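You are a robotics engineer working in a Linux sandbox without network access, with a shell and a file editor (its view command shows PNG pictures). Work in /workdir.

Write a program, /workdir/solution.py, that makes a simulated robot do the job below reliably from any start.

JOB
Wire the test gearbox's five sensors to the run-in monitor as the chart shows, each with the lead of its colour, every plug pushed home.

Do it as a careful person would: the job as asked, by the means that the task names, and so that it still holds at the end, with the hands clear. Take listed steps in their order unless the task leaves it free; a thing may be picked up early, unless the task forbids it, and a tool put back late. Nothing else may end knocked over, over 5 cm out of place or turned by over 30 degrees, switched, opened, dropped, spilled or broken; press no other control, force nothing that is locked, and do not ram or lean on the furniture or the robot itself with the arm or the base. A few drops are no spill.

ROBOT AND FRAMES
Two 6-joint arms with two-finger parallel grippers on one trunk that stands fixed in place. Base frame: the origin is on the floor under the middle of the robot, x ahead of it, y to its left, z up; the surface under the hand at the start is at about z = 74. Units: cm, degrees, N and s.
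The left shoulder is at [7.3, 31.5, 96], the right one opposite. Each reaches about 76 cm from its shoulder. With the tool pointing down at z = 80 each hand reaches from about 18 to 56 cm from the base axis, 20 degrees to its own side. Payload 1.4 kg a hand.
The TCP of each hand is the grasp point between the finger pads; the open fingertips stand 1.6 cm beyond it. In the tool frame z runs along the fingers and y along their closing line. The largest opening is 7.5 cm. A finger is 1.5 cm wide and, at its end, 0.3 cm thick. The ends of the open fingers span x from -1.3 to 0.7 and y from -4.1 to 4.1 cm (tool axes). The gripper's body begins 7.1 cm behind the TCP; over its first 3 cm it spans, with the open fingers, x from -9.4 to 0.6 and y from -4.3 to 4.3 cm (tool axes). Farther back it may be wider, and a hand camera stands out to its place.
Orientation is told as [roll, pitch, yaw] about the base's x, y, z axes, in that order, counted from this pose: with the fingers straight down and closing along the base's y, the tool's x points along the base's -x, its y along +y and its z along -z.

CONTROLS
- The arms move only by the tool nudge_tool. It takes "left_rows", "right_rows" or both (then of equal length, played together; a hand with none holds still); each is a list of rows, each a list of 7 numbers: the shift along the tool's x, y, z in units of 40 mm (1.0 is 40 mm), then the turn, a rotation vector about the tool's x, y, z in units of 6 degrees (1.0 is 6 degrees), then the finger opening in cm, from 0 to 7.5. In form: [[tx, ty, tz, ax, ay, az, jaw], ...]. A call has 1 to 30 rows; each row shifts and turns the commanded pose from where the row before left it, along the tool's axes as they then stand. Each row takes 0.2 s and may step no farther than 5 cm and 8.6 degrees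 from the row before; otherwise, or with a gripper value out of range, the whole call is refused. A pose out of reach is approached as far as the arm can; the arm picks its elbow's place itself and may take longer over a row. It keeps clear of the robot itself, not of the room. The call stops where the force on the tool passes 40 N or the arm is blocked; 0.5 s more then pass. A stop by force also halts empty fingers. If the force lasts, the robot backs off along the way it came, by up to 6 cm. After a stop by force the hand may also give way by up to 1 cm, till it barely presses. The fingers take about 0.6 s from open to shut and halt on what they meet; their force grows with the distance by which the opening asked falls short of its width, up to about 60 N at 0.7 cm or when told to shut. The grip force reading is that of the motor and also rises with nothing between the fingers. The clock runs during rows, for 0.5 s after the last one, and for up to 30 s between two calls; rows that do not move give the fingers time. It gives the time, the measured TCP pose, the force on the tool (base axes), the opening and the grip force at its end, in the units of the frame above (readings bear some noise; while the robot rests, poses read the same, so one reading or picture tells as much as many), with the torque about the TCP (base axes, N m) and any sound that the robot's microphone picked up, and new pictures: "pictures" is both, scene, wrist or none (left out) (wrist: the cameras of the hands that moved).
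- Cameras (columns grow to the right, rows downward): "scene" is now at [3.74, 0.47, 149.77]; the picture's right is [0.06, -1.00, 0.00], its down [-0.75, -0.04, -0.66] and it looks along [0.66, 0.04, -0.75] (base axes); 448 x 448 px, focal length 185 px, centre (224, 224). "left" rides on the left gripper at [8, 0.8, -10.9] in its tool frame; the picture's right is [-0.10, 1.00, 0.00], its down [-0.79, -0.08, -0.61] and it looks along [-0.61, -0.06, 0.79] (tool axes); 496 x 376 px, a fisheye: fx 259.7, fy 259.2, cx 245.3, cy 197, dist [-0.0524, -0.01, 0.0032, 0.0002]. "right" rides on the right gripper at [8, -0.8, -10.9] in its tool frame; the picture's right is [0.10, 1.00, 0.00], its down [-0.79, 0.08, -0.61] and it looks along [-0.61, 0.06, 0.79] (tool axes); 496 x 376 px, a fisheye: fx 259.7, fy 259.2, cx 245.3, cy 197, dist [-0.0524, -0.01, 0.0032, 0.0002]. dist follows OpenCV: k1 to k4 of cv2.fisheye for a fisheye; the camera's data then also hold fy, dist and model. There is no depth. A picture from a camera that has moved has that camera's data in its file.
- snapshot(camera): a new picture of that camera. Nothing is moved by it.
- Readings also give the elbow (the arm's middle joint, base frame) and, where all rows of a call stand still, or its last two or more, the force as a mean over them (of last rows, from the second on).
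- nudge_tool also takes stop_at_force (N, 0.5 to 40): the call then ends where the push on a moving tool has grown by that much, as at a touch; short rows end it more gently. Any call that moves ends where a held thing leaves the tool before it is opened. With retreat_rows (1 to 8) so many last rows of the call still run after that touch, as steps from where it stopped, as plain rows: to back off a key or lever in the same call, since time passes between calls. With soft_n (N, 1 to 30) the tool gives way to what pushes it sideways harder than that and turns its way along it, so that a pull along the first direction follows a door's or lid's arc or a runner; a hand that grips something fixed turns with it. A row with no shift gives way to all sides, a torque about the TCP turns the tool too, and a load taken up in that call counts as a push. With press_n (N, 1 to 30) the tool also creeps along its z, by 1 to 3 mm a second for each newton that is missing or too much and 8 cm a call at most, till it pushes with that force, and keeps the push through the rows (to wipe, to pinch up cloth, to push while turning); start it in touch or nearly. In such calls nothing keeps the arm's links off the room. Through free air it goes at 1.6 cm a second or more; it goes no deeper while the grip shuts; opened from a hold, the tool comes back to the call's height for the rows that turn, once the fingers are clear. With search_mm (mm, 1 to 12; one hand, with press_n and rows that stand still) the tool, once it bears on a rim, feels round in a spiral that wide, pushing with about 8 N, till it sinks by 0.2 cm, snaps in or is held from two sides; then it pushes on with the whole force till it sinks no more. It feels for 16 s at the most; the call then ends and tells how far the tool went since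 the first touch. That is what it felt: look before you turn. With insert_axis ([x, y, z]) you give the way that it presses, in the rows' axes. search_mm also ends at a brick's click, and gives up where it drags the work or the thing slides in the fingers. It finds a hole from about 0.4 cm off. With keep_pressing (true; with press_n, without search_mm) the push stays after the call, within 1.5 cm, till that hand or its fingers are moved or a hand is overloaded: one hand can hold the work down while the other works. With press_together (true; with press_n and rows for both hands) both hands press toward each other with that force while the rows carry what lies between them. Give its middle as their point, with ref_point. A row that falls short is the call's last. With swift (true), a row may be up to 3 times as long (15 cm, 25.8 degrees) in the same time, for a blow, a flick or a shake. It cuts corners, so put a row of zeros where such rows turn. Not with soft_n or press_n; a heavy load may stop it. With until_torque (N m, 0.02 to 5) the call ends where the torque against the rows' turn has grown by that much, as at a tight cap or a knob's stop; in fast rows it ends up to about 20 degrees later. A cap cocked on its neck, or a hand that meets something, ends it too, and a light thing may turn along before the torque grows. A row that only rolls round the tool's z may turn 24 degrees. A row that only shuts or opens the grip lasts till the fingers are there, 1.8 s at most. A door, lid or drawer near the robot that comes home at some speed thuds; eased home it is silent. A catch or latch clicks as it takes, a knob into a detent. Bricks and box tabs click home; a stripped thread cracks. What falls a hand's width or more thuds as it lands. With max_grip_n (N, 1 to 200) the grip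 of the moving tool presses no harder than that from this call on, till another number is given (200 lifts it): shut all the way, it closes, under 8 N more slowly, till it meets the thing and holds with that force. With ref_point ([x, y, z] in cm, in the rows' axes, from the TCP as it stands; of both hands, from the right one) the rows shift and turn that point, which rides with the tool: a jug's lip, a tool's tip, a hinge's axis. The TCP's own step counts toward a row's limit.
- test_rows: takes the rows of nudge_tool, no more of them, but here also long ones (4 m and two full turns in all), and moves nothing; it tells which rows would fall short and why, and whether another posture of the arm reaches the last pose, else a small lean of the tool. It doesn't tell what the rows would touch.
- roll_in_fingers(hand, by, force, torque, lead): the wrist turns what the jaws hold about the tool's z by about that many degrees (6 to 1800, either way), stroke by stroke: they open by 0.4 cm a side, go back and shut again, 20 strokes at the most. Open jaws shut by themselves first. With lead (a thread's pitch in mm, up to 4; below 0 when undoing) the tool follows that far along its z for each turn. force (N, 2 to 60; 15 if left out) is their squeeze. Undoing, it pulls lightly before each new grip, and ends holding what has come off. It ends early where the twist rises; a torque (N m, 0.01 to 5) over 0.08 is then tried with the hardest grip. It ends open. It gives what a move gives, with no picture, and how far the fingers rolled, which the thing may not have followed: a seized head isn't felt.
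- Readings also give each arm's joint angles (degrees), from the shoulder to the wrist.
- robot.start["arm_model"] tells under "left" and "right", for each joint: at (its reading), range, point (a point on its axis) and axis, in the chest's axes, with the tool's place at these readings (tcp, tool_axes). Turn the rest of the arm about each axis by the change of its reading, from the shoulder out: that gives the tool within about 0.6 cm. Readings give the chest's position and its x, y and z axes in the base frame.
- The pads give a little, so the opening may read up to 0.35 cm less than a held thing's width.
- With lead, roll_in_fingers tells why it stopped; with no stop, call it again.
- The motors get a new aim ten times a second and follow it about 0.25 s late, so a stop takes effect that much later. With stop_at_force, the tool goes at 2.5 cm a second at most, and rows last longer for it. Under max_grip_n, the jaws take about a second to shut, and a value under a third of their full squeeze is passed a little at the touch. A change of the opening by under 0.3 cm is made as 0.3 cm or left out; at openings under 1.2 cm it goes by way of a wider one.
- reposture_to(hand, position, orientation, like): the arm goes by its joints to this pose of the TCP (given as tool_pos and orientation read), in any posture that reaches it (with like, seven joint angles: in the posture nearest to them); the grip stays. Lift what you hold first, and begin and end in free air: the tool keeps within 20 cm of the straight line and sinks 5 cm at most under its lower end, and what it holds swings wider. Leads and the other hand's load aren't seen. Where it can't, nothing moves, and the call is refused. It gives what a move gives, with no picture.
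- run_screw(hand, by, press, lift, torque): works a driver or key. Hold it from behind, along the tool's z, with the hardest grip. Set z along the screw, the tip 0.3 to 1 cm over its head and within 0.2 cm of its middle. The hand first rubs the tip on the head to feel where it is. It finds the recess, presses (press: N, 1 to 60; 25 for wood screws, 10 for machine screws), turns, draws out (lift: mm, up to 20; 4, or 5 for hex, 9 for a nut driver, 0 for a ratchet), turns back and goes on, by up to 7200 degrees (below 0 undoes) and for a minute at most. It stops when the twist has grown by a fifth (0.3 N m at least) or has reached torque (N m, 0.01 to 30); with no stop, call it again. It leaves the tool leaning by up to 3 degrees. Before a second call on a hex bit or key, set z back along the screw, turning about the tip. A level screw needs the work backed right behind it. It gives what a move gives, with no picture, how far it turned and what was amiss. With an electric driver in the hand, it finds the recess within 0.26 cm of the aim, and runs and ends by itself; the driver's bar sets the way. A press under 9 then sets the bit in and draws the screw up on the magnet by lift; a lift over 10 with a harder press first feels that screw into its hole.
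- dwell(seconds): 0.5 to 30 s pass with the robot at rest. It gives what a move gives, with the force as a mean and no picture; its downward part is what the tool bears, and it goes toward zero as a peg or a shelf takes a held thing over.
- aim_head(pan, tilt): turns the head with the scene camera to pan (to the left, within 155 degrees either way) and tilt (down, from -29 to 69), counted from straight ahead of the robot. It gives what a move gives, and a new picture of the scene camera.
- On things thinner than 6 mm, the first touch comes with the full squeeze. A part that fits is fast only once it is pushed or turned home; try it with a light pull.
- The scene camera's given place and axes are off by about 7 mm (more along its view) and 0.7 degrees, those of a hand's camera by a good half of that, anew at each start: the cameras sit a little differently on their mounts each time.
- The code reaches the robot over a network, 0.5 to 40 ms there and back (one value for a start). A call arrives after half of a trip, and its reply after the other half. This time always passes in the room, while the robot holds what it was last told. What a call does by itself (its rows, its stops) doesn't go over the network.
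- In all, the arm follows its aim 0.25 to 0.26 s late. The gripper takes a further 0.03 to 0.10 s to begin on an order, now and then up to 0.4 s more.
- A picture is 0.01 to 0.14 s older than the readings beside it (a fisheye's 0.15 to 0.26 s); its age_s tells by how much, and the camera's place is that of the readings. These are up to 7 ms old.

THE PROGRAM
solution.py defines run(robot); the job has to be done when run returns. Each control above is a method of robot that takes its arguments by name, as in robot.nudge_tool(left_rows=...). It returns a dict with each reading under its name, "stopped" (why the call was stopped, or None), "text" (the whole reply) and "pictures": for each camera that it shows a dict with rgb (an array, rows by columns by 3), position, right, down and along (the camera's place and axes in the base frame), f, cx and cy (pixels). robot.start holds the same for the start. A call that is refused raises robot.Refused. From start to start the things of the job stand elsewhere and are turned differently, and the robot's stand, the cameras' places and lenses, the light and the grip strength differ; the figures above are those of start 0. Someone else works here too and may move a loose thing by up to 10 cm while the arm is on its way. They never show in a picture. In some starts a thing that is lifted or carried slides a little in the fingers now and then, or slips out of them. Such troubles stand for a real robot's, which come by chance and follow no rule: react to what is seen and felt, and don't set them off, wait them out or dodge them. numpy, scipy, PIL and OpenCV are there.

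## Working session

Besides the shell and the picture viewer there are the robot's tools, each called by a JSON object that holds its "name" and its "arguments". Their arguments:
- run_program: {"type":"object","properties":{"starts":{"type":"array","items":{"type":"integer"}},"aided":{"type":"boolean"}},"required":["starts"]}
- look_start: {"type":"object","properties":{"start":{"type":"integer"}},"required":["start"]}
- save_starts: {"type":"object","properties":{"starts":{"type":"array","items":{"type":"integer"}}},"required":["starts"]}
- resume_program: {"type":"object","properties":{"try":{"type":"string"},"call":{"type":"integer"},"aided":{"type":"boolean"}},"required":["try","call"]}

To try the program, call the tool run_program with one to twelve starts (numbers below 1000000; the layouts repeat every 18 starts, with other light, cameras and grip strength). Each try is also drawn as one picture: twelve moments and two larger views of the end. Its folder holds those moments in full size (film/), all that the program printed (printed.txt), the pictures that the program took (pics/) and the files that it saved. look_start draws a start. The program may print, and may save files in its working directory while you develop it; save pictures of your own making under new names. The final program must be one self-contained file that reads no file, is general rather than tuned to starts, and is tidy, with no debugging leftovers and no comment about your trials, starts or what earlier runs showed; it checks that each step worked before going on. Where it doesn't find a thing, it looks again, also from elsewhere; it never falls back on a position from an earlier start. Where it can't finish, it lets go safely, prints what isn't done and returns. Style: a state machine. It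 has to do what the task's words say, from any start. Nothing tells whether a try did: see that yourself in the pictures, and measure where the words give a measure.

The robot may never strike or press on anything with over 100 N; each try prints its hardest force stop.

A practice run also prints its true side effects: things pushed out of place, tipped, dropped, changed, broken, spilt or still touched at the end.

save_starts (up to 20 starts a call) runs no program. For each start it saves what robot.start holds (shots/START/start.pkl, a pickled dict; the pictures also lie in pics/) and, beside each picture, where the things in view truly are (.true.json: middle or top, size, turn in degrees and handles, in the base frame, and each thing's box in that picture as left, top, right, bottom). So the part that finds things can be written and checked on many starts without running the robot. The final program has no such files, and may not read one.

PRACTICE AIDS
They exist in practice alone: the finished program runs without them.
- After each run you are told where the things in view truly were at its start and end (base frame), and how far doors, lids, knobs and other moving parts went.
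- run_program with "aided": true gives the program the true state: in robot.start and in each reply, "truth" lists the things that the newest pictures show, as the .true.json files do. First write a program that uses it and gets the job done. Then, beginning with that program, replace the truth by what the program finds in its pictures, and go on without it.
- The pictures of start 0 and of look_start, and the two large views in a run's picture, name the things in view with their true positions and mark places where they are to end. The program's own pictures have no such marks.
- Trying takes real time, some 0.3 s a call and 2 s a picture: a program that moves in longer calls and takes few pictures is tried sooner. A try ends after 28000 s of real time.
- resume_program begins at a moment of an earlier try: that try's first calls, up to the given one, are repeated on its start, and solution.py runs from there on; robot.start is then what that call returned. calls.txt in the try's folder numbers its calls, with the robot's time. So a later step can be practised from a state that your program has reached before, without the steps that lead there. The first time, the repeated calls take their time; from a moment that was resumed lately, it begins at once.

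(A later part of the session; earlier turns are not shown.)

```bash
cd /workdir; ls; wc -l src/*.py; cat src/a_geom.py src/b_arm.py
```

```text
FILM
__pycache__
an1.py
an2.py
an3.py
an4.py
an5.py
ba1.py
ba2.py
ba3.py
ba4.py
ba5.py
base.py
build.sh
chk1.py
col1.py
core.py
crop.py
data
dev.py
exp
film.py
harvest.py
mont.py
pics
reach2.py
reach3.py
runs
shots
show.py
solution.py
src
src_draft1
start0
t1.py
t2.py
t3.py
t4.py
top.py
tp1.py
v
zoom.py
  163 src/a_geom.py
  308 src/b_arm.py
  132 src/c_stand.py
  166 src/d_plugs.py
  179 src/e_bench.py
  435 src/g_job.py
 1383 total
import itertools

import cv2
import numpy as np
from scipy import ndimage
from scipy.optimize import linear_sum_assignment, minimize
from scipy.spatial.transform import Rotation

HANDS = ("left", "right")
COLOURS = ("yellow", "red", "blue", "green", "white")
SENSORS = ("SPEED", "INPUT", "LAYSHAFT", "OUTPUT", "OIL")

# The test stand (cm), in its own frame: origin on the bench under the CH 1 jack, x into the
# panels, y to the left.  Sockets 0-4 are the gearbox's sensors, 5-9 the monitor's channels.
BENCH_Z = 74.0
SOCKET_HEIGHT = 5.0
SOCKET_Y = np.array([30.8, 25.6, 20.2, 14.6, 9.0, 0.0, -5.2, -10.4, -15.6, -20.8])

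# A plug (cm), in its own frame: origin in the middle of the body, x along the pin, z up.
PLUG_HALF = np.array([1.4, 0.75, 0.75])
PLUG_ROUND = 0.2
PLUG_COLLAR = 1.6
PLUG_TIP = 4.6
PLUG_Z = BENCH_Z + PLUG_HALF[2]

# The corner of a fingertip that the hand's camera sees (tool frame; y is beyond half the opening).
FINGERTIP = np.array([0.55, 0.1, 1.55])


# ---------------------------------------------------------------- geometry

def rot(vector):
    """Rotation matrix of a rotation vector in degrees."""
    return cv2.Rodrigues(np.radians(np.asarray(vector, float)))[0]


def rotvec(matrix):
    return Rotation.from_matrix(matrix).as_rotvec(degrees=True)


def frame(position=(0, 0, 0), axes=None):
    pose = np.eye(4)
    pose[:3, 3] = position
    if axes is not None:
        pose[:3, :3] = axes
    return pose


def inverse(pose):
    return frame(-pose[:3, :3].T @ pose[:3, 3], pose[:3, :3].T)


def apply(pose, points):
    return np.asarray(points, float) @ pose[:3, :3].T + pose[:3, 3]


def shifted(pose, offset):
    return frame(pose[:3, 3] + offset, pose[:3, :3])


def blend(a, b, share):
    turn = rot(share * rotvec(a[:3, :3].T @ b[:3, :3]))
    return frame(a[:3, 3] + share * (b[:3, 3] - a[:3, 3]), a[:3, :3] @ turn)


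def separation(a, b):
    """Distance (cm) and angle (degrees) between two poses."""
    return np.linalg.norm(a[:3, 3] - b[:3, 3]), np.linalg.norm(rotvec(a[:3, :3].T @ b[:3, :3]))


def wrap(angle):
    return (angle + 180.0) % 360.0 - 180.0


def heading_of(pose):
    return np.degrees(np.arctan2(pose[1, 0], pose[0, 0]))


def level_pose(position, heading):
    return frame(position, rot([0, 0, heading]))


TOOL_DOWN = np.diag([-1.0, 1.0, -1.0])


def tool_pose(position, tilt=0.0, yaw=0.0):
    """Fingers leaning `tilt` degrees from straight down toward the direction `yaw`."""
    return frame(position, rot([0, 0, yaw]) @ rot([0, -tilt, 0]) @ TOOL_DOWN)


def grid(origin, across, down, width, height):
    """Points of a plane, as rows by columns by 3."""
    u, v = np.meshgrid(np.arange(width), np.arange(height))
    return np.asarray(origin, float) + u[..., None] * np.asarray(across) + v[..., None] * np.asarray(down)


def least_squares(residual, start, information, steps=6, probe=1e-3):
    """Outlier-tolerant Gauss-Newton fit with a Gaussian prior round `start`; gives values and covariance."""
    values = np.array(start, float)
    for _ in range(steps):
        error = residual(values)
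        slope = np.array([(residual(values + probe * e) - error) / probe for e in np.eye(len(values))]).T
        weight = 1.0 / (1.0 + (error / max(2.0, 2.0 * np.median(np.abs(error)))) ** 2)
        normal = slope.T @ (slope * weight[:, None]) + information
        values -= np.linalg.solve(normal, slope.T @ (weight * error) + information @ (values - start))
    return values, np.linalg.inv(normal)


class View:
    """A picture with the lens and the pose of the camera that took it."""

    def __init__(self, picture, pose=None):
        self.rgb = picture["rgb"]
        self.focal = np.array([picture["f"], picture.get("fy", picture["f"])], float)
        self.centre = np.array([picture["cx"], picture["cy"]], float) - 0.5
        self.fisheye = np.asarray(picture["dist"], float) if picture.get("model") == "fisheye" else None
        axes = np.array([picture["right"], picture["down"], picture["along"]], float).T
        self.given_pose = frame(picture["position"], Rotation.from_matrix(axes).as_matrix())
        self.pose = self.given_pose if pose is None else pose

    def _stretch(self, angle):
        k, square = self.fisheye, angle * angle
        return 1 + square * (k[0] + square * (k[1] + square * (k[2] + square * k[3])))

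    def project(self, points, pose=None):
        local = apply(inverse(self.pose if pose is None else pose), points)
        if self.fisheye is None:
            return self.centre + self.focal * local[..., :2] / np.maximum(local[..., 2:], 1e-6)
        radius = np.maximum(np.hypot(local[..., 0], local[..., 1]), 1e-9)
        angle = np.minimum(np.arctan2(radius, local[..., 2]), 1.5)
        return self.centre + self.focal * local[..., :2] * (angle * self._stretch(angle) / radius)[..., None]

    def rays(self, pixels):
        flat = (np.asarray(pixels, float) - self.centre) / self.focal
        radius = np.maximum(np.hypot(flat[..., 0], flat[..., 1]), 1e-9)
        angle = np.arctan(radius)
        if self.fisheye is not None:
            for _ in range(6):
                angle = radius / self._stretch(angle)
        local = np.concatenate([flat * (np.sin(angle) / radius)[..., None], np.cos(angle)[..., None]], -1)
        return local @ self.pose[:3, :3].T

    def hit(self, pixels, point, normal):
        """Where the rays of these pixels meet a plane."""
        rays, eye = self.rays(pixels), self.pose[:3, 3]
        return eye + rays * (np.dot(np.asarray(point) - eye, normal) / (rays @ normal))[..., None]

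    def within(self, pixels, margin=2.0):
        height, width = self.rgb.shape[:2]
        inside = ((pixels >= margin) & (pixels <= np.array([width, height]) - 1 - margin)).all(-1)
        if self.fisheye is not None:
            inside &= np.linalg.norm(pixels - self.centre, axis=-1) < 0.98 * self.focal[0] - margin
        return inside

    def sample(self, points, image=None):
        """The picture (or a map of its size) at a two-dimensional array of points."""
        return lookup(self.rgb if image is None else image, self.project(points))


def lookup(image, pixels):
    pixels = pixels.astype(np.float32)
    return cv2.remap(image.astype(np.float32), pixels[..., 0], pixels[..., 1], cv2.INTER_LINEAR)


# ---------------------------------------------------------------- arms

class Chain:
    """Kinematics of one arm."""

    def __init__(self, start, hand):
        model = start["arm_model"][hand]
        chest = frame(start["chest position"], np.array(start["chest axes"], float).T)
        self.used = [i for i, axis in enumerate(model["axis"]) if np.linalg.norm(axis) > 0.5]
        self.zero = np.array(model["at"], float)[self.used]
        self.low, self.high = np.array(model["range"], float)[self.used].T
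        self.points = apply(chest, np.array(model["point"])[self.used])
        axes = np.array(model["axis"])[self.used] @ chest[:3, :3].T
        self.axes = axes / np.linalg.norm(axes, axis=1)[:, None]
        self.tool = chest @ frame(model["tcp"], Rotation.from_matrix(np.array(model["tool_axes"]).T).as_matrix())

    def linkage(self, angles):
        """Tool pose, and a point and the axis of each joint."""
        turn, shift, points, axes = np.eye(3), np.zeros(3), [], []
        for point, axis, angle in zip(self.points, self.axes, angles - self.zero):
            points.append(turn @ point + shift)
            axes.append(turn @ axis)
            step = rot(axis * angle)
            shift = shift + turn @ (point - step @ point)
            turn = turn @ step
        return frame(shift, turn) @ self.tool, np.array(points), np.array(axes)

    def forward(self, angles):
        return self.linkage(angles)[0]

    def jacobian(self, angles):
        """Tool pose, and its shift (cm) and turn (degrees) for each degree of each joint."""
        pose, points, axes = self.linkage(angles)
        return pose, np.vstack([np.radians(np.cross(axes, pose[:3, 3] - points)).T, axes.T])

    def solve(self, goal, guess, margin=0.0, exact=True):
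        """Joint angles for a tool pose; where it is out of reach, None or (not `exact`) the nearest ones."""
        angles, weight = np.array(guess, float), np.array([1, 1, 1, 0.3, 0.3, 0.3])
        for _ in range(40):
            pose, slope = self.jacobian(angles)
            error = weight * np.r_[goal[:3, 3] - pose[:3, 3], rotvec(goal[:3, :3] @ pose[:3, :3].T)]
            if np.linalg.norm(error) < 2e-3:
                return angles
            slope = slope * weight[:, None]
            step = slope.T @ np.linalg.solve(slope @ slope.T + 1e-4 * np.eye(6), error)
            moved = np.clip(angles + step * min(1.0, 30.0 / np.abs(step).max()), self.low + margin, self.high - margin)
            if np.abs(moved - angles).max() < 1e-4:
                break
            angles = moved
        return None if exact else angles


class Calibration:
    """Kalman filter for what the readings leave out.

    For each arm: constant joint offsets, posture-dependent joint offsets that fade as the arm
    moves, and the seat of its camera.  Last come the test stand's x, y and heading.
    """

    OFFSET_MEAN = np.array([0.0, 1.3, -1.4, 0.0, 0.0, 0.0])
    OFFSET_SPREAD = np.array([0.6, 0.7, 0.7, 2.5, 2.0, 2.5])
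    DRIFT_SPREAD = np.array([0.12, 0.15, 0.2, 0.3, 0.3, 0.25])
    SEAT_SPREAD = np.array([0.4, 0.4, 0.5, 0.45, 0.45, 0.45])

    def __init__(self):
        self.values = np.r_[np.tile(np.r_[self.OFFSET_MEAN, np.zeros(12)], 2), np.zeros(3)]
        spread = np.r_[np.tile(np.r_[self.OFFSET_SPREAD, self.DRIFT_SPREAD, self.SEAT_SPREAD], 2), 3.0, 4.0, 3.0]
        self.covariance = np.diag(spread ** 2)

    @staticmethod
    def slots(hand):
        return 18 * HANDS.index(hand) + np.arange(18)

    def stand(self, values=None):
        x, y, heading = (self.values if values is None else values)[-3:]
        return level_pose([x, y, BENCH_Z], heading)

    def fade(self, hand, travel):
        """The arm's joints have turned by `travel` degrees."""
        drift = self.slots(hand)[6:12]
        keep = np.exp(-np.linalg.norm(travel) / 120.0 - np.minimum(np.abs(travel), 1.0) * 0.1)
        self.values[drift] *= keep
        self.covariance[drift, :] *= keep[:, None]
        self.covariance[:, drift] *= keep[None, :]
        self.covariance[drift, drift] += (1 - keep ** 2) * self.DRIFT_SPREAD ** 2

    def trial(self, hand, residual):
        """Values and covariance after a measurement; `residual` gives its errors in standard deviations."""
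        used = np.r_[self.slots(hand), 36, 37, 38]
        information = np.linalg.inv(self.covariance[np.ix_(used, used)])
        gain = self.covariance[:, used] @ information

        def spread_out(part):
            return self.values + gain @ (part - self.values[used])

        part, covariance = least_squares(lambda p: residual(spread_out(p)), self.values[used], information, steps=4)
        return spread_out(part), self.covariance + gain @ (covariance - self.covariance[np.ix_(used, used)]) @ gain.T

    def update(self, hand, residual):
        self.values, self.covariance = self.trial(hand, residual)


class Setback(Exception):
    """A step that did not work."""


class Arm:
    """One arm, moved by true tool poses: calibration, backlash and joint friction are allowed for."""

    BACKLASH = np.array([0.23, 0.0, 0.0, 0.0, 0.38, 0.27])
    FRICTION = np.array([0.36, 0.85, 0.8, 0.8, 0.82, 0.85])
    COMPLIANCE = np.degrees(1.0 / np.array([80.0, 80.0, 80.0, 10.0, 10.0, 10.0]))

    def __init__(self, robot, hand, calibration):
        self.robot, self.hand, self.calibration = robot, hand, calibration
        self.side = 1.0 if hand == "left" else -1.0
        self.chain = Chain(robot.start, hand)
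        self.motor = np.array(robot.start[hand + "_joint angles"], float)[self.chain.used]
        self.command = self.motor.copy()
        self.slack = np.zeros(6)
        self.load = np.zeros(6)
        self.jaw = 7.5
        self.holding = False
        self.mount = None
        self.read(robot.start)

    # -- readings

    def read(self, reply):
        hand = self.hand
        turn = Rotation.from_euler("xyz", reply[hand + "_orientation"], degrees=True).as_matrix()
        self.reading = frame(reply[hand + "_tool_pos"], turn @ TOOL_DOWN)
        motor = np.array(reply[hand + "_joint angles"], float)[self.chain.used]
        pose, slope = self.chain.jacobian(motor)
        error = np.r_[self.reading[:3, 3] - pose[:3, 3], rotvec(self.reading[:3, :3] @ pose[:3, :3].T)]
        weight = np.array([3.0, 3.0, 3.0, 1.0, 1.0, 1.0])
        slope = slope * weight[:, None]
        motor += np.linalg.solve(slope.T @ slope + np.eye(6), slope.T @ (weight * error))
        self.travel = motor - self.motor
        self.slack = np.clip(self.slack + self.travel, -self.BACKLASH, self.BACKLASH)
        self.calibration.fade(hand, self.travel)
        self.motor = motor
        self.width = reply[hand + "_gripper_width"]
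        self.force = np.array(reply[hand + "_contact_force"], float)
        self.reply = reply

    def offsets(self, values=None):
        own = (self.calibration.values if values is None else values)[Calibration.slots(self.hand)]
        return own[:6] + own[6:12]

    def angles(self, values=None):
        return self.motor - self.slack + self.offsets(values)

    def tool(self, values=None):
        return self.chain.forward(self.angles(values))

    def seat(self, values=None):
        """The camera's pose in the tool frame."""
        own = (self.calibration.values if values is None else values)[Calibration.slots(self.hand)]
        return self.mount @ frame(own[12:15], rot(own[15:]))

    def camera(self, values=None):
        return self.tool(values) @ self.seat(values)

    def look(self):
        self.read(self.robot.dwell(seconds=0.5))
        view = View(self.robot.snapshot(camera=self.hand)["pictures"][self.hand])
        if self.mount is None:
            self.mount = inverse(self.reading) @ view.given_pose
        view.pose = self.camera()
        return view

    # -- planning

    def posture(self, pose, margin=0.0):
        """True joint angles for a tool pose, elbow up; None where it is out of reach."""
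        base = self.chain.points[0]
        wrist = apply(pose, [-4.3, 0, -17.0]) - base
        swing = np.degrees(np.arctan2(wrist[1], wrist[0])) * self.chain.axes[0, 2]
        guess = np.array([swing, 30.0, 100.0, 20.0, 90.0, 0.0])
        guess[5] = np.clip(-heading_of(inverse(self.chain.forward(guess)) @ pose), -110.0, 110.0)
        angles = self.chain.solve(pose, guess)
        if angles is None:
            return None
        motor = angles - self.offsets()
        room = min((motor - self.chain.low).min(), (self.chain.high - motor).min(), motor[2] - 15.0)
        return angles if room >= margin else None

    def reaches(self, *poses, margin=2.0):
        return all(self.posture(pose, margin) is not None for pose in poses)

    def bearing(self, position):
        """The direction from the shoulder to a place."""
        way = np.asarray(position)[:2] - self.chain.points[0, :2]
        return np.degrees(np.arctan2(way[1], way[0]))

    def facing(self, position, tilt, turn=0.0):
        """A tool pose whose fingers lean away from the shoulder, or `turn` degrees to the left of that."""
        return tool_pose(position, tilt, self.bearing(position) + turn)

    # -- moving

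    def take_over(self, pose):
        """Go to a pose by the joints, which also fixes the commanded pose."""
        orientation = Rotation.from_matrix(pose[:3, :3] @ TOOL_DOWN).as_euler("xyz", degrees=True)
        self.read(self.robot.reposture_to(hand=self.hand, position=pose[:3, 3].tolist(),
                                          orientation=orientation.tolist()))
        self.command = self.chain.solve(pose, self.motor)

    def send(self, commands, jaw=None):
        """Play commanded joint angles as rows."""
        self.jaw = self.jaw if jaw is None else jaw
        rows, last = [], self.chain.forward(self.command)
        for command in commands:
            goal, origin = self.chain.forward(command), last
            distance, angle = separation(origin, goal)
            parts = int(max(distance / 4.8, angle / 8.3)) + 1
            for part in range(1, parts + 1):
                pose = blend(origin, goal, part / parts)
                step = inverse(last) @ pose
                rows.append([*(step[:3, 3] / 4.0), *(rotvec(step[:3, :3]) / 6.0), self.jaw])
                last = pose
        rows += [[0, 0, 0, 0, 0, 0, self.jaw]] * 2
        for first in range(0, len(rows), 30):
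            batch = [[float(v) for v in row] for row in rows[first:first + 30]]
            reply = self.robot.nudge_tool(**{self.hand + "_rows": batch})
            self.read(reply)
            lost = self.holding and self.width < 1.0
            if lost or reply["stopped"]:
                self.holding &= not lost
                self.command, self.load = self.motor.copy(), np.zeros(6)
                raise Setback("the plug slipped out" if lost else reply["stopped"])
        if len(commands):
            self.command = np.array(commands[-1])

    def strain(self, angles, point, force):
        """How far the joints give (degrees) when a point of the tool pushes with this force."""
        pose, points, axes = self.chain.linkage(angles)
        return self.COMPLIANCE * np.sum(axes * np.cross(apply(pose, point) - points, force), axis=1) / 100.0

    def follow(self, path, jaw=None, loads=None):
        """Follow true joint angles, leading each joint by its play, its friction and the load it is to bear."""
        offsets, reached = self.offsets(), self.angles()
        command, commands = self.command - self.load, []
        for index, angles in enumerate(path):
            moving = np.abs(angles - reached) > 0.1
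            lead = np.sign(angles - reached) * (self.BACKLASH + self.FRICTION)
            reached = np.where(moving, angles, reached)
            command = np.where(moving, angles - offsets + lead, command)
            self.load = np.zeros(6) if loads is None else loads[index]
            commands.append(np.clip(command + self.load, self.chain.low + 0.2, self.chain.high - 0.2))
        self.send(commands, jaw)

    def route(self, poses, step=4.0):
        """True joint angles along straight lines through these poses, turning the way round that the joints allow."""
        path, angles, origin = [], self.angles(), self.tool()
        for pose in poses:
            first, last = angles, self.posture(pose)
            if last is None:
                raise Setback("a pose is out of reach")
            parts = int(max(separation(origin, pose)[0] / step, np.abs(last - first).max() / (1.8 * step))) + 1
            for share in np.arange(1, parts + 1) / parts:
                between = first + share * (last - first)
                goal = frame(blend(origin, pose, share)[:3, 3], self.chain.forward(between)[:3, :3])
                angles = self.chain.solve(goal, between, exact=False)
                path.append(angles)
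            origin = pose
        return path

    def move(self, *poses, jaw=None, step=4.0):
        self.follow(self.route(poses, step), jaw)

    def settle(self, pose, point=(0, 0, 0), slack=(0.1, 0.1, 0.1), lean=2.0, tries=6):
        """Bring a point of the tool to within `slack` (cm, base axes) of its place at this pose.

        The joints stick and slip, so each correction uses as few and as short levers as will do.
        """
        weight = 1.0 / np.r_[slack, lean, lean, lean]
        for _ in range(tries):
            tool, points, axes = self.chain.linkage(self.angles())
            spot = apply(tool, point)
            error = weight * np.r_[apply(pose, point) - spot, rotvec(pose[:3, :3] @ tool[:3, :3].T)]
            if np.abs(error).max() < 1.0:
                break
            slope = weight[:, None] * np.vstack([np.radians(np.cross(axes, spot - points)).T, axes.T])
            options = []
            for chosen in itertools.product((0.0, 1.0), repeat=6):
                part = slope * chosen
                step = np.linalg.solve(part.T @ part + 0.01 * np.eye(6), part.T @ error)
                options.append((np.sum((error - part @ step) ** 2) + np.sum((0.17 * part) ** 2), step))
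            step = min(options[1:], key=lambda option: option[0])[1]
            way = np.sign(step) * (np.abs(step) > 0.03)
            aim = self.motor - self.slack + step + way * (self.BACKLASH + self.FRICTION)
            aim = np.where((aim - self.command) * way < 0.15, self.command + 0.15 * way, aim)
            eased = self.motor + np.clip(self.command - self.motor, -0.6 * self.FRICTION, 0.6 * self.FRICTION)
            self.send([np.where(way != 0, aim, eased)])

    def shut(self):
        """Shut the fingers; tells whether they hold a plug's body by two faces, with nothing else."""
        self.send([], 0.0)
        self.holding = 1.2 < self.width < 1.62
        return self.holding

    def release(self, jaw=3.0):
        self.holding = False
        self.send([], jaw)
```

```bash
cd /workdir; cat src/c_stand.py src/d_plugs.py
```

```text
# ---------------------------------------------------------------- seeing the sockets and the fingertips

def socket_points(stand):
    return apply(stand, np.c_[np.zeros(10), SOCKET_Y, np.full(10, SOCKET_HEIGHT)])


def hole_score(grey, cell):
    """How much darker each spot is than the darkest side of the ring round it."""
    reach = int(0.9 / cell) + 1
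    y, x = np.mgrid[-reach:reach + 1, -reach:reach + 1] * cell
    radius, angle = np.hypot(x, y), np.arctan2(y, x)
    masks = [radius < 0.24]
    masks += [(radius > 0.52) & (radius < 0.85) & (np.cos(angle - k * np.pi / 4) > 0.9) for k in range(8)]
    means = [cv2.filter2D(grey, -1, (mask / mask.sum()).astype(np.float32)) for mask in masks]
    return np.log((np.min(means[1:], axis=0) + 4) / (means[0] + 4))


def hole_candidates(view, stand, reach):
    """Likely holes near the row of sockets: their y, z in the stand's frame, and their scores."""
    cell, top, left = 0.07, SOCKET_HEIGHT + reach + 1.0, SOCKET_Y[0] + 2.0 * reach + 1.0
    width, height = int((np.ptp(SOCKET_Y) + 4.0 * reach + 2.0) / cell), int((2.0 * reach + 2.0) / cell)
    points = apply(stand, grid([0, left, top], [0, -cell, 0], [0, 0, -cell], width, height))
    score = hole_score(view.sample(points).mean(2), cell)
    rows, columns = np.nonzero((score == ndimage.maximum_filter(score, 11)) & (score > 0.3))
    rays = points[rows, columns] - view.pose[:3, 3]
    usable = view.within(view.project(points[rows, columns]), 8.0)
    usable &= rays @ stand[:3, 0] > 0.6 * np.linalg.norm(rays, axis=1)
    return np.c_[left - columns * cell, top - rows * cell][usable], score[rows, columns][usable]


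def hole_pixel(view, stand, spot):
    """The middle of a hole near this y, z of the stand, as a pixel."""
    cell, reach = 0.04, 25
    y, x = np.mgrid[-reach:reach + 1, -reach:reach + 1] * cell
    radius = np.hypot(x, y)
    for _ in range(3):
        points = np.stack([np.zeros_like(x), spot[0] - x, spot[1] - y], -1)
        grey = view.sample(apply(stand, points)).mean(2)
        rim, core = np.percentile(grey[(radius > 0.5) & (radius < 0.8)], 25), grey[radius < 0.2].mean()
        weight = np.clip((rim - grey) / max(rim - core, 1.0) - 0.25, 0, 0.6) * (radius < 0.58) + 1e-9
        spot = spot - np.array([(weight * x).sum(), (weight * y).sum()]) / weight.sum()
    return view.project(apply(stand, [0, *spot]))


def find_sockets(view, stand, reach, among):
    """Match holes to the row of sockets, which may be off by `reach` cm.  Gives {socket: pixel}."""
    spots, scores = hole_candidates(view, stand, reach)
    best, best_score = {}, 0.0
    for seed, socket in itertools.product(range(len(spots)), among):
        offset = spots[seed] - [SOCKET_Y[socket], SOCKET_HEIGHT]
        if abs(offset[0]) > 2.0 * reach or abs(offset[1]) > reach:
            continue
        pairs = {socket: seed}
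        for other in sorted(among, key=lambda other: abs(SOCKET_Y[other] - SOCKET_Y[socket]))[1:]:
            known = np.array(list(pairs))
            span = SOCKET_Y[known] - SOCKET_Y[other]
            offsets = spots[list(pairs.values())] - np.c_[SOCKET_Y[known], np.full(len(known), SOCKET_HEIGHT)]
            terms = np.c_[np.ones(len(known)), span] / (1.0 + np.abs(span))[:, None]
            trend = np.linalg.solve(terms.T @ terms + np.diag([0, 0.02]),
                                    terms.T @ (offsets / (1.0 + np.abs(span))[:, None]))
            miss = np.linalg.norm((spots - trend[0] - [SOCKET_Y[other], SOCKET_HEIGHT]) * [1, 1.6], axis=1)
            if miss.min() < 0.35 + 0.15 * min(reach, 4.0):
                pairs[other] = miss.argmin()
        total = sum(min(scores[i], 0.8) + 0.5 for i in pairs.values()) - 0.1 * np.linalg.norm(offset) / reach
        if total > best_score:
            best, best_score = pairs, total
    return {int(socket): hole_pixel(view, stand, spots[i]) for socket, i in best.items()}


def register(arm, view, reach=1.0, least=2, among=range(10)):
    """Correct the calibration, and the view's pose, by the sockets in the picture; gives those that fitted."""
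    calibration = arm.calibration
    found = find_sockets(view, calibration.stand(), reach, among)
    while len(found) >= least:
        sockets, pixels = list(found), np.array(list(found.values()))

        def residual(values):
            seen = view.project(socket_points(calibration.stand(values))[sockets], arm.camera(values))
            return (seen - pixels).ravel() / 0.3

        values, covariance = calibration.trial(arm.hand, residual)
        misses = np.linalg.norm(residual(values).reshape(-1, 2), axis=1)
        if misses.max() < 3.5:
            change = values - calibration.values
            if change @ np.linalg.solve(calibration.covariance, change) > 60.0:
                return []
            calibration.values, calibration.covariance = values, covariance
            view.pose = arm.camera()
            return sockets
        del found[sockets[misses.argmax()]]
    return []


def fingertip_pixel(view, guess):
    """The point of the dark finger that ends near this pixel, or None."""
    zoom, half = 4, 26
    patch = cv2.getRectSubPix(view.rgb, (2 * half + 1, 2 * half + 1), tuple(map(float, guess))).max(2)
    patch = cv2.resize(cv2.GaussianBlur(patch.astype(np.float32), (0, 0), 0.6), None, fx=zoom, fy=zoom,
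                       interpolation=cv2.INTER_CUBIC)
    dark, light = np.percentile(patch[-8 * zoom:], 15), np.median(patch[:12 * zoom])
    if light < 1.6 * dark + 10:
        return None
    labels, _ = ndimage.label(patch < (dark + light) / 2)
    touching = np.bincount(labels[-1], minlength=2)[1:]
    if not touching.any():
        return None
    rows, columns = np.nonzero(labels == touching.argmax() + 1)
    near = rows < rows.min() + 1.5 * zoom
    if rows.min() < 2 * zoom or np.ptp(columns[rows < rows.min() + 6 * zoom]) > 14 * zoom:
        return None
    return guess - half + (np.array([columns[near].mean(), rows.min()]) + 0.5) / zoom - 0.5


def register_fingers(arm, view):
    """Correct the camera's seat by the two open fingertips; tells whether both were seen."""
    tips = np.array([[FINGERTIP[0], side * (arm.width / 2 + FINGERTIP[1]), FINGERTIP[2]] for side in (-1, 1)])
    pixels = [fingertip_pixel(view, guess) for guess in view.project(tips, arm.seat())]
    if any(pixel is None for pixel in pixels):
        return False

    def residual(values):
        return (view.project(tips, arm.seat(values)) - pixels).ravel() / 0.5

    values, covariance = arm.calibration.trial(arm.hand, residual)
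    change = values - arm.calibration.values
    if change @ np.linalg.solve(arm.calibration.covariance, change) > 30.0:
        return False
    arm.calibration.values, arm.calibration.covariance = values, covariance
    view.pose = arm.camera()
    return True



# ---------------------------------------------------------------- seeing the plugs

def box_points(low, high):
    return np.array(list(itertools.product(*zip(low, high))), float)


def lathe_points(*rings):
    turn = np.linspace(0, 2 * np.pi, 12, endpoint=False)
    return np.vstack([np.c_[np.full(12, x), radius * np.cos(turn), radius * np.sin(turn)] for x, radius in rings])


BODY = np.vstack([box_points(-half, half) for half in PLUG_HALF - PLUG_ROUND * np.r_[1 - np.eye(3), [[0.42] * 3],
                                                                                    0.3 + 0.7 * np.eye(3)]])
RELIEF = lathe_points((-PLUG_HALF[0], 0.45), (-2.8, 0.24))
PIN = lathe_points((PLUG_COLLAR, 0.3), (PLUG_TIP - 0.2, 0.3), (PLUG_TIP, 0.1))
BEYOND_PIN = box_points([PLUG_TIP + 0.6, -0.7, -0.4], [PLUG_TIP + 1.6, 0.7, -0.1])

# What stands on and beside the bench, and the bench's top (stand frame).
MONITOR = box_points([0, -24.2, 0], [13.0, 3.3, 13.7])
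SENSOR_ROW = box_points([0, 5.0, 0], [4.0, 35.0, 9.0])
GEARBOX = box_points([3.0, 5.0, 0], [16.0, 35.0, 19.0])
WALL = box_points([-60.0, 70.0, -20.0], [60.0, 120.0, 120.0])
BENCH_LOW, BENCH_HIGH = np.array([-20.0, -56.0]), np.array([40.0, 64.0])


def ramp(values, low, high):
    return np.clip((values - low) / (high - low), 0.0, 1.0)


def fill(canvas, pixels, value=1.0):
    hull = cv2.convexHull(np.round(np.clip(pixels, -2000, 2000) * 16).astype(np.int32))
    return cv2.fillConvexPoly(canvas, hull, value, cv2.LINE_8, 4)


class Sight:
    """What a view shows: for each pixel, how much it has of each lead's colour and of bare metal."""

    def __init__(self, view):
        self.view = view
        logs = np.log(cv2.GaussianBlur(view.rgb.astype(np.float32), (0, 0), 0.6) + 6.0)
        warm, cool, light = logs[..., 0] - logs[..., 1], logs[..., 1] - logs[..., 2], logs.max(2)
        wood = (warm > 0.11) & (warm < 0.42) & (cool > 0.18) & (cool < 0.62) & (light > 4.0)
        wood_warm, wood_cool, wood_light = [np.median(part[wood]) if wood.sum() > 500 else usual
                                            for part, usual in ((warm, 0.23), (cool, 0.34), (light, 4.8))]
        grey = 1.0 - ramp(np.hypot(warm - 0.02, cool - 0.03) / np.hypot(wood_warm, wood_cool), 0.3, 0.65)
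        lit = ramp(light, 2.7, 3.1)
        self.maps = {
            "red": ramp(warm - wood_warm, 0.25, 0.6) * (1.0 - ramp(cool - wood_cool, 0.3, 0.6)) * lit,
            "green": ramp(-warm, 0.0, 0.35) * ramp(cool, 0.0, 0.15) * lit,
            "blue": ramp(-cool, 0.05, 0.35) * lit,
            "yellow": ramp(cool - wood_cool, 0.15, 0.45) * ramp(warm, -0.15, -0.02) * ramp(-warm, -0.7, -0.5) * lit,
            "white": grey * ramp(light - wood_light, -0.45, -0.2),
            "metal": grey * ramp(light - wood_light, -0.9, -0.6)}
        self.grey, self.light = grey, light
        self.shown = (1.0 - grey * (1.0 - ramp(light - wood_light, -0.9, -0.6))) * lit
        rows, columns = np.indices(light.shape)
        self.shown *= view.within(np.stack([columns, rows], -1))

    def hide(self, corners):
        """Leave out what the hull of these points covers in the picture."""
        pairs = np.array(list(itertools.combinations(corners, 2)))
        shares = np.linspace(0, 1, 7)[:, None, None]
        points = (pairs[:, 0] * shares + pairs[:, 1] * (1 - shares)).reshape(-1, 3)
        points = points[apply(inverse(self.view.pose), points)[:, 2] > 1.0]
        if len(points) > 2:
            fill(self.shown, self.view.project(points), 0.0)

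    def from_above(self, points, name):
        pixels = self.view.project(points)
        return lookup(self.maps[name] * self.shown, pixels), lookup(self.shown, pixels)

    def match(self, colour, centre, headings, reach, cell):
        """The pose of a plug lying near `centre` that fits best, how well it fits and how much of it is seen."""
        half, room = int(7.0 / cell), int(reach / cell)
        size, eye = 2 * (half + room) + 1, self.view.pose[:3, 3] - centre
        points = grid(centre - [(half + room) * cell, (half + room) * cell, 0], [cell, 0, 0], [0, cell, 0], size, size)
        own, shown = self.from_above(points, colour)
        own, metal = 2 * own - shown, 2 * self.from_above(points, "metal")[0] - shown
        band = cv2.getStructuringElement(cv2.MORPH_ELLIPSE, (2 * int(0.5 / cell) + 1,) * 2)
        best = (-np.inf,)
        for heading in headings:
            parts = []
            for part in (BODY, RELIEF, PIN, BEYOND_PIN):
                part = part @ rot([0, 0, heading]).T
                flat = eye[:2] + (part[:, :2] - eye[:2]) * (eye[2] / (eye[2] - part[:, 2:]))
                parts.append(fill(np.zeros((2 * half + 1,) * 2, np.float32), flat / cell + half))
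            plastic = np.maximum(parts[0], parts[1])
            pin = parts[2] * (1 - plastic)
            whole = plastic + pin
            own_shape = plastic - (cv2.dilate(plastic, band) - plastic) * (1 - pin * (colour == "white"))
            own_shape -= pin * (colour != "white")
            pin_shape = pin - 0.4 * cv2.dilate(pin, band) * (1 - whole)
            fits = cv2.matchTemplate(own, own_shape, cv2.TM_CCORR) + cv2.matchTemplate(metal, pin_shape, cv2.TM_CCORR)
            if colour == "white":
                fits -= 3.0 * cv2.matchTemplate(own + shown, parts[3], cv2.TM_CCORR)
            row, column = np.unravel_index(fits.argmax(), fits.shape)
            fit = fits[row, column] / (np.abs(own_shape).sum() + np.abs(pin_shape).sum())
            if fit > best[0]:
                window = np.s_[row:row + 2 * half + 1, column:column + 2 * half + 1]
                filled = ((own + shown)[window] * parts[0]).sum() / (2 * parts[0].sum())
                best = (fit, filled, level_pose(points[row + half, column + half], heading))
        return best

    def plug_near(self, colour, centre, headings=range(0, 360, 12), reach=1.0):
        """Like `match`, from coarse to fine."""
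        pose = self.match(colour, centre, headings, reach, 0.15)[2]
        pose = self.match(colour, pose[:3, 3], heading_of(pose) + np.arange(-9, 10, 3), 0.4, 0.08)[2]
        return self.match(colour, pose[:3, 3], heading_of(pose) + np.arange(-2, 3), 0.2, 0.05)

    def plugs(self, colour, stand, reach=42.0):
        """The plugs of this colour that lie on the bench, best fit first."""
        cell, low = 0.2, BENCH_LOW - 3.0
        width, height = ((BENCH_HIGH + 3.0 - low) / cell).astype(int)
        points = apply(stand, grid([*low, PLUG_HALF[2]], [cell, 0, 0], [0, cell, 0], width, height))
        rays = points - self.view.pose[:3, 3]
        distance = np.linalg.norm(rays, axis=-1)
        own = self.from_above(points, colour)[0] * (distance < reach) * (-rays[..., 2] > 0.4 * distance)
        solid = cv2.GaussianBlur(own, (0, 0), 0.5 / cell)
        peaks = np.nonzero((solid == ndimage.maximum_filter(solid, 13)) & (solid > 0.62))
        found = []
        for index in np.argsort(-solid[peaks])[:8]:
            fit, filled, pose = self.plug_near(colour, points[peaks][index])
            if fit > 0.35 and filled > 0.6:
                found.append((fit, filled, pose))
        found.sort(key=lambda item: -item[0])
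        return [item for index, item in enumerate(found)
                if all(separation(item[2], other[2])[0] > 1.4 for other in found[:index])]


def fit_outline(sights, colour, place, spread):
    """Fit a plug's outline to close views.

    `place` turns values that lie within about `spread` of zero into the plug's pose.  Gives the best
    pose, and the share of its outline's area in the last view that has the plug's colour.
    """
    zoom, spread, patches = 3, np.asarray(spread, float), []
    for sight in sights:
        pixels = sight.view.project(apply(place(0 * spread), np.vstack([BODY, RELIEF])))
        low = np.floor(pixels.min(0)) - 24
        width, height = (zoom * np.minimum(np.ceil(pixels.max(0)) + 24 - low, 160)).astype(int)
        patch = grid(low, [1 / zoom, 0], [0, 1 / zoom], width, height)
        own = lookup(sight.maps[colour], patch)
        if colour == "white":
            grey, light = lookup(sight.grey, patch), lookup(sight.light, patch)
            inside = fill(np.zeros(own.shape, np.uint8), (pixels - low) * zoom, 1) > 0
            own = grey * ramp(light - np.percentile((light * grey)[inside], 65), -0.75, -0.35)
        patches.append((sight.view, low, 2 * own - 1))

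    def covered(values):
        pose = place(values)
        for view, low, signed in patches:
            canvas = np.zeros(signed.shape, np.uint8)
            for part in (BODY, RELIEF):
                fill(canvas, (view.project(apply(pose, part)) - low) * zoom, 1)
            yield signed[canvas > 0]

    def score(values):
        return sum(part.sum() for part in covered(values)) / zoom ** 2 - 3.0 * np.sum((values / spread) ** 2)

    values = minimize(lambda v: -score(v * spread), 0 * spread, method="Nelder-Mead",
                      options={"initial_simplex": np.vstack([np.eye(len(spread)), -0.3 + 0 * spread]),
                               "xatol": 0.03, "fatol": 0.3, "maxfev": 300}).x * spread
    last = list(covered(values))[-1]
    return place(values), (1 + last.sum() / max(len(last), 1)) / 2 * (len(last) > 0)
```

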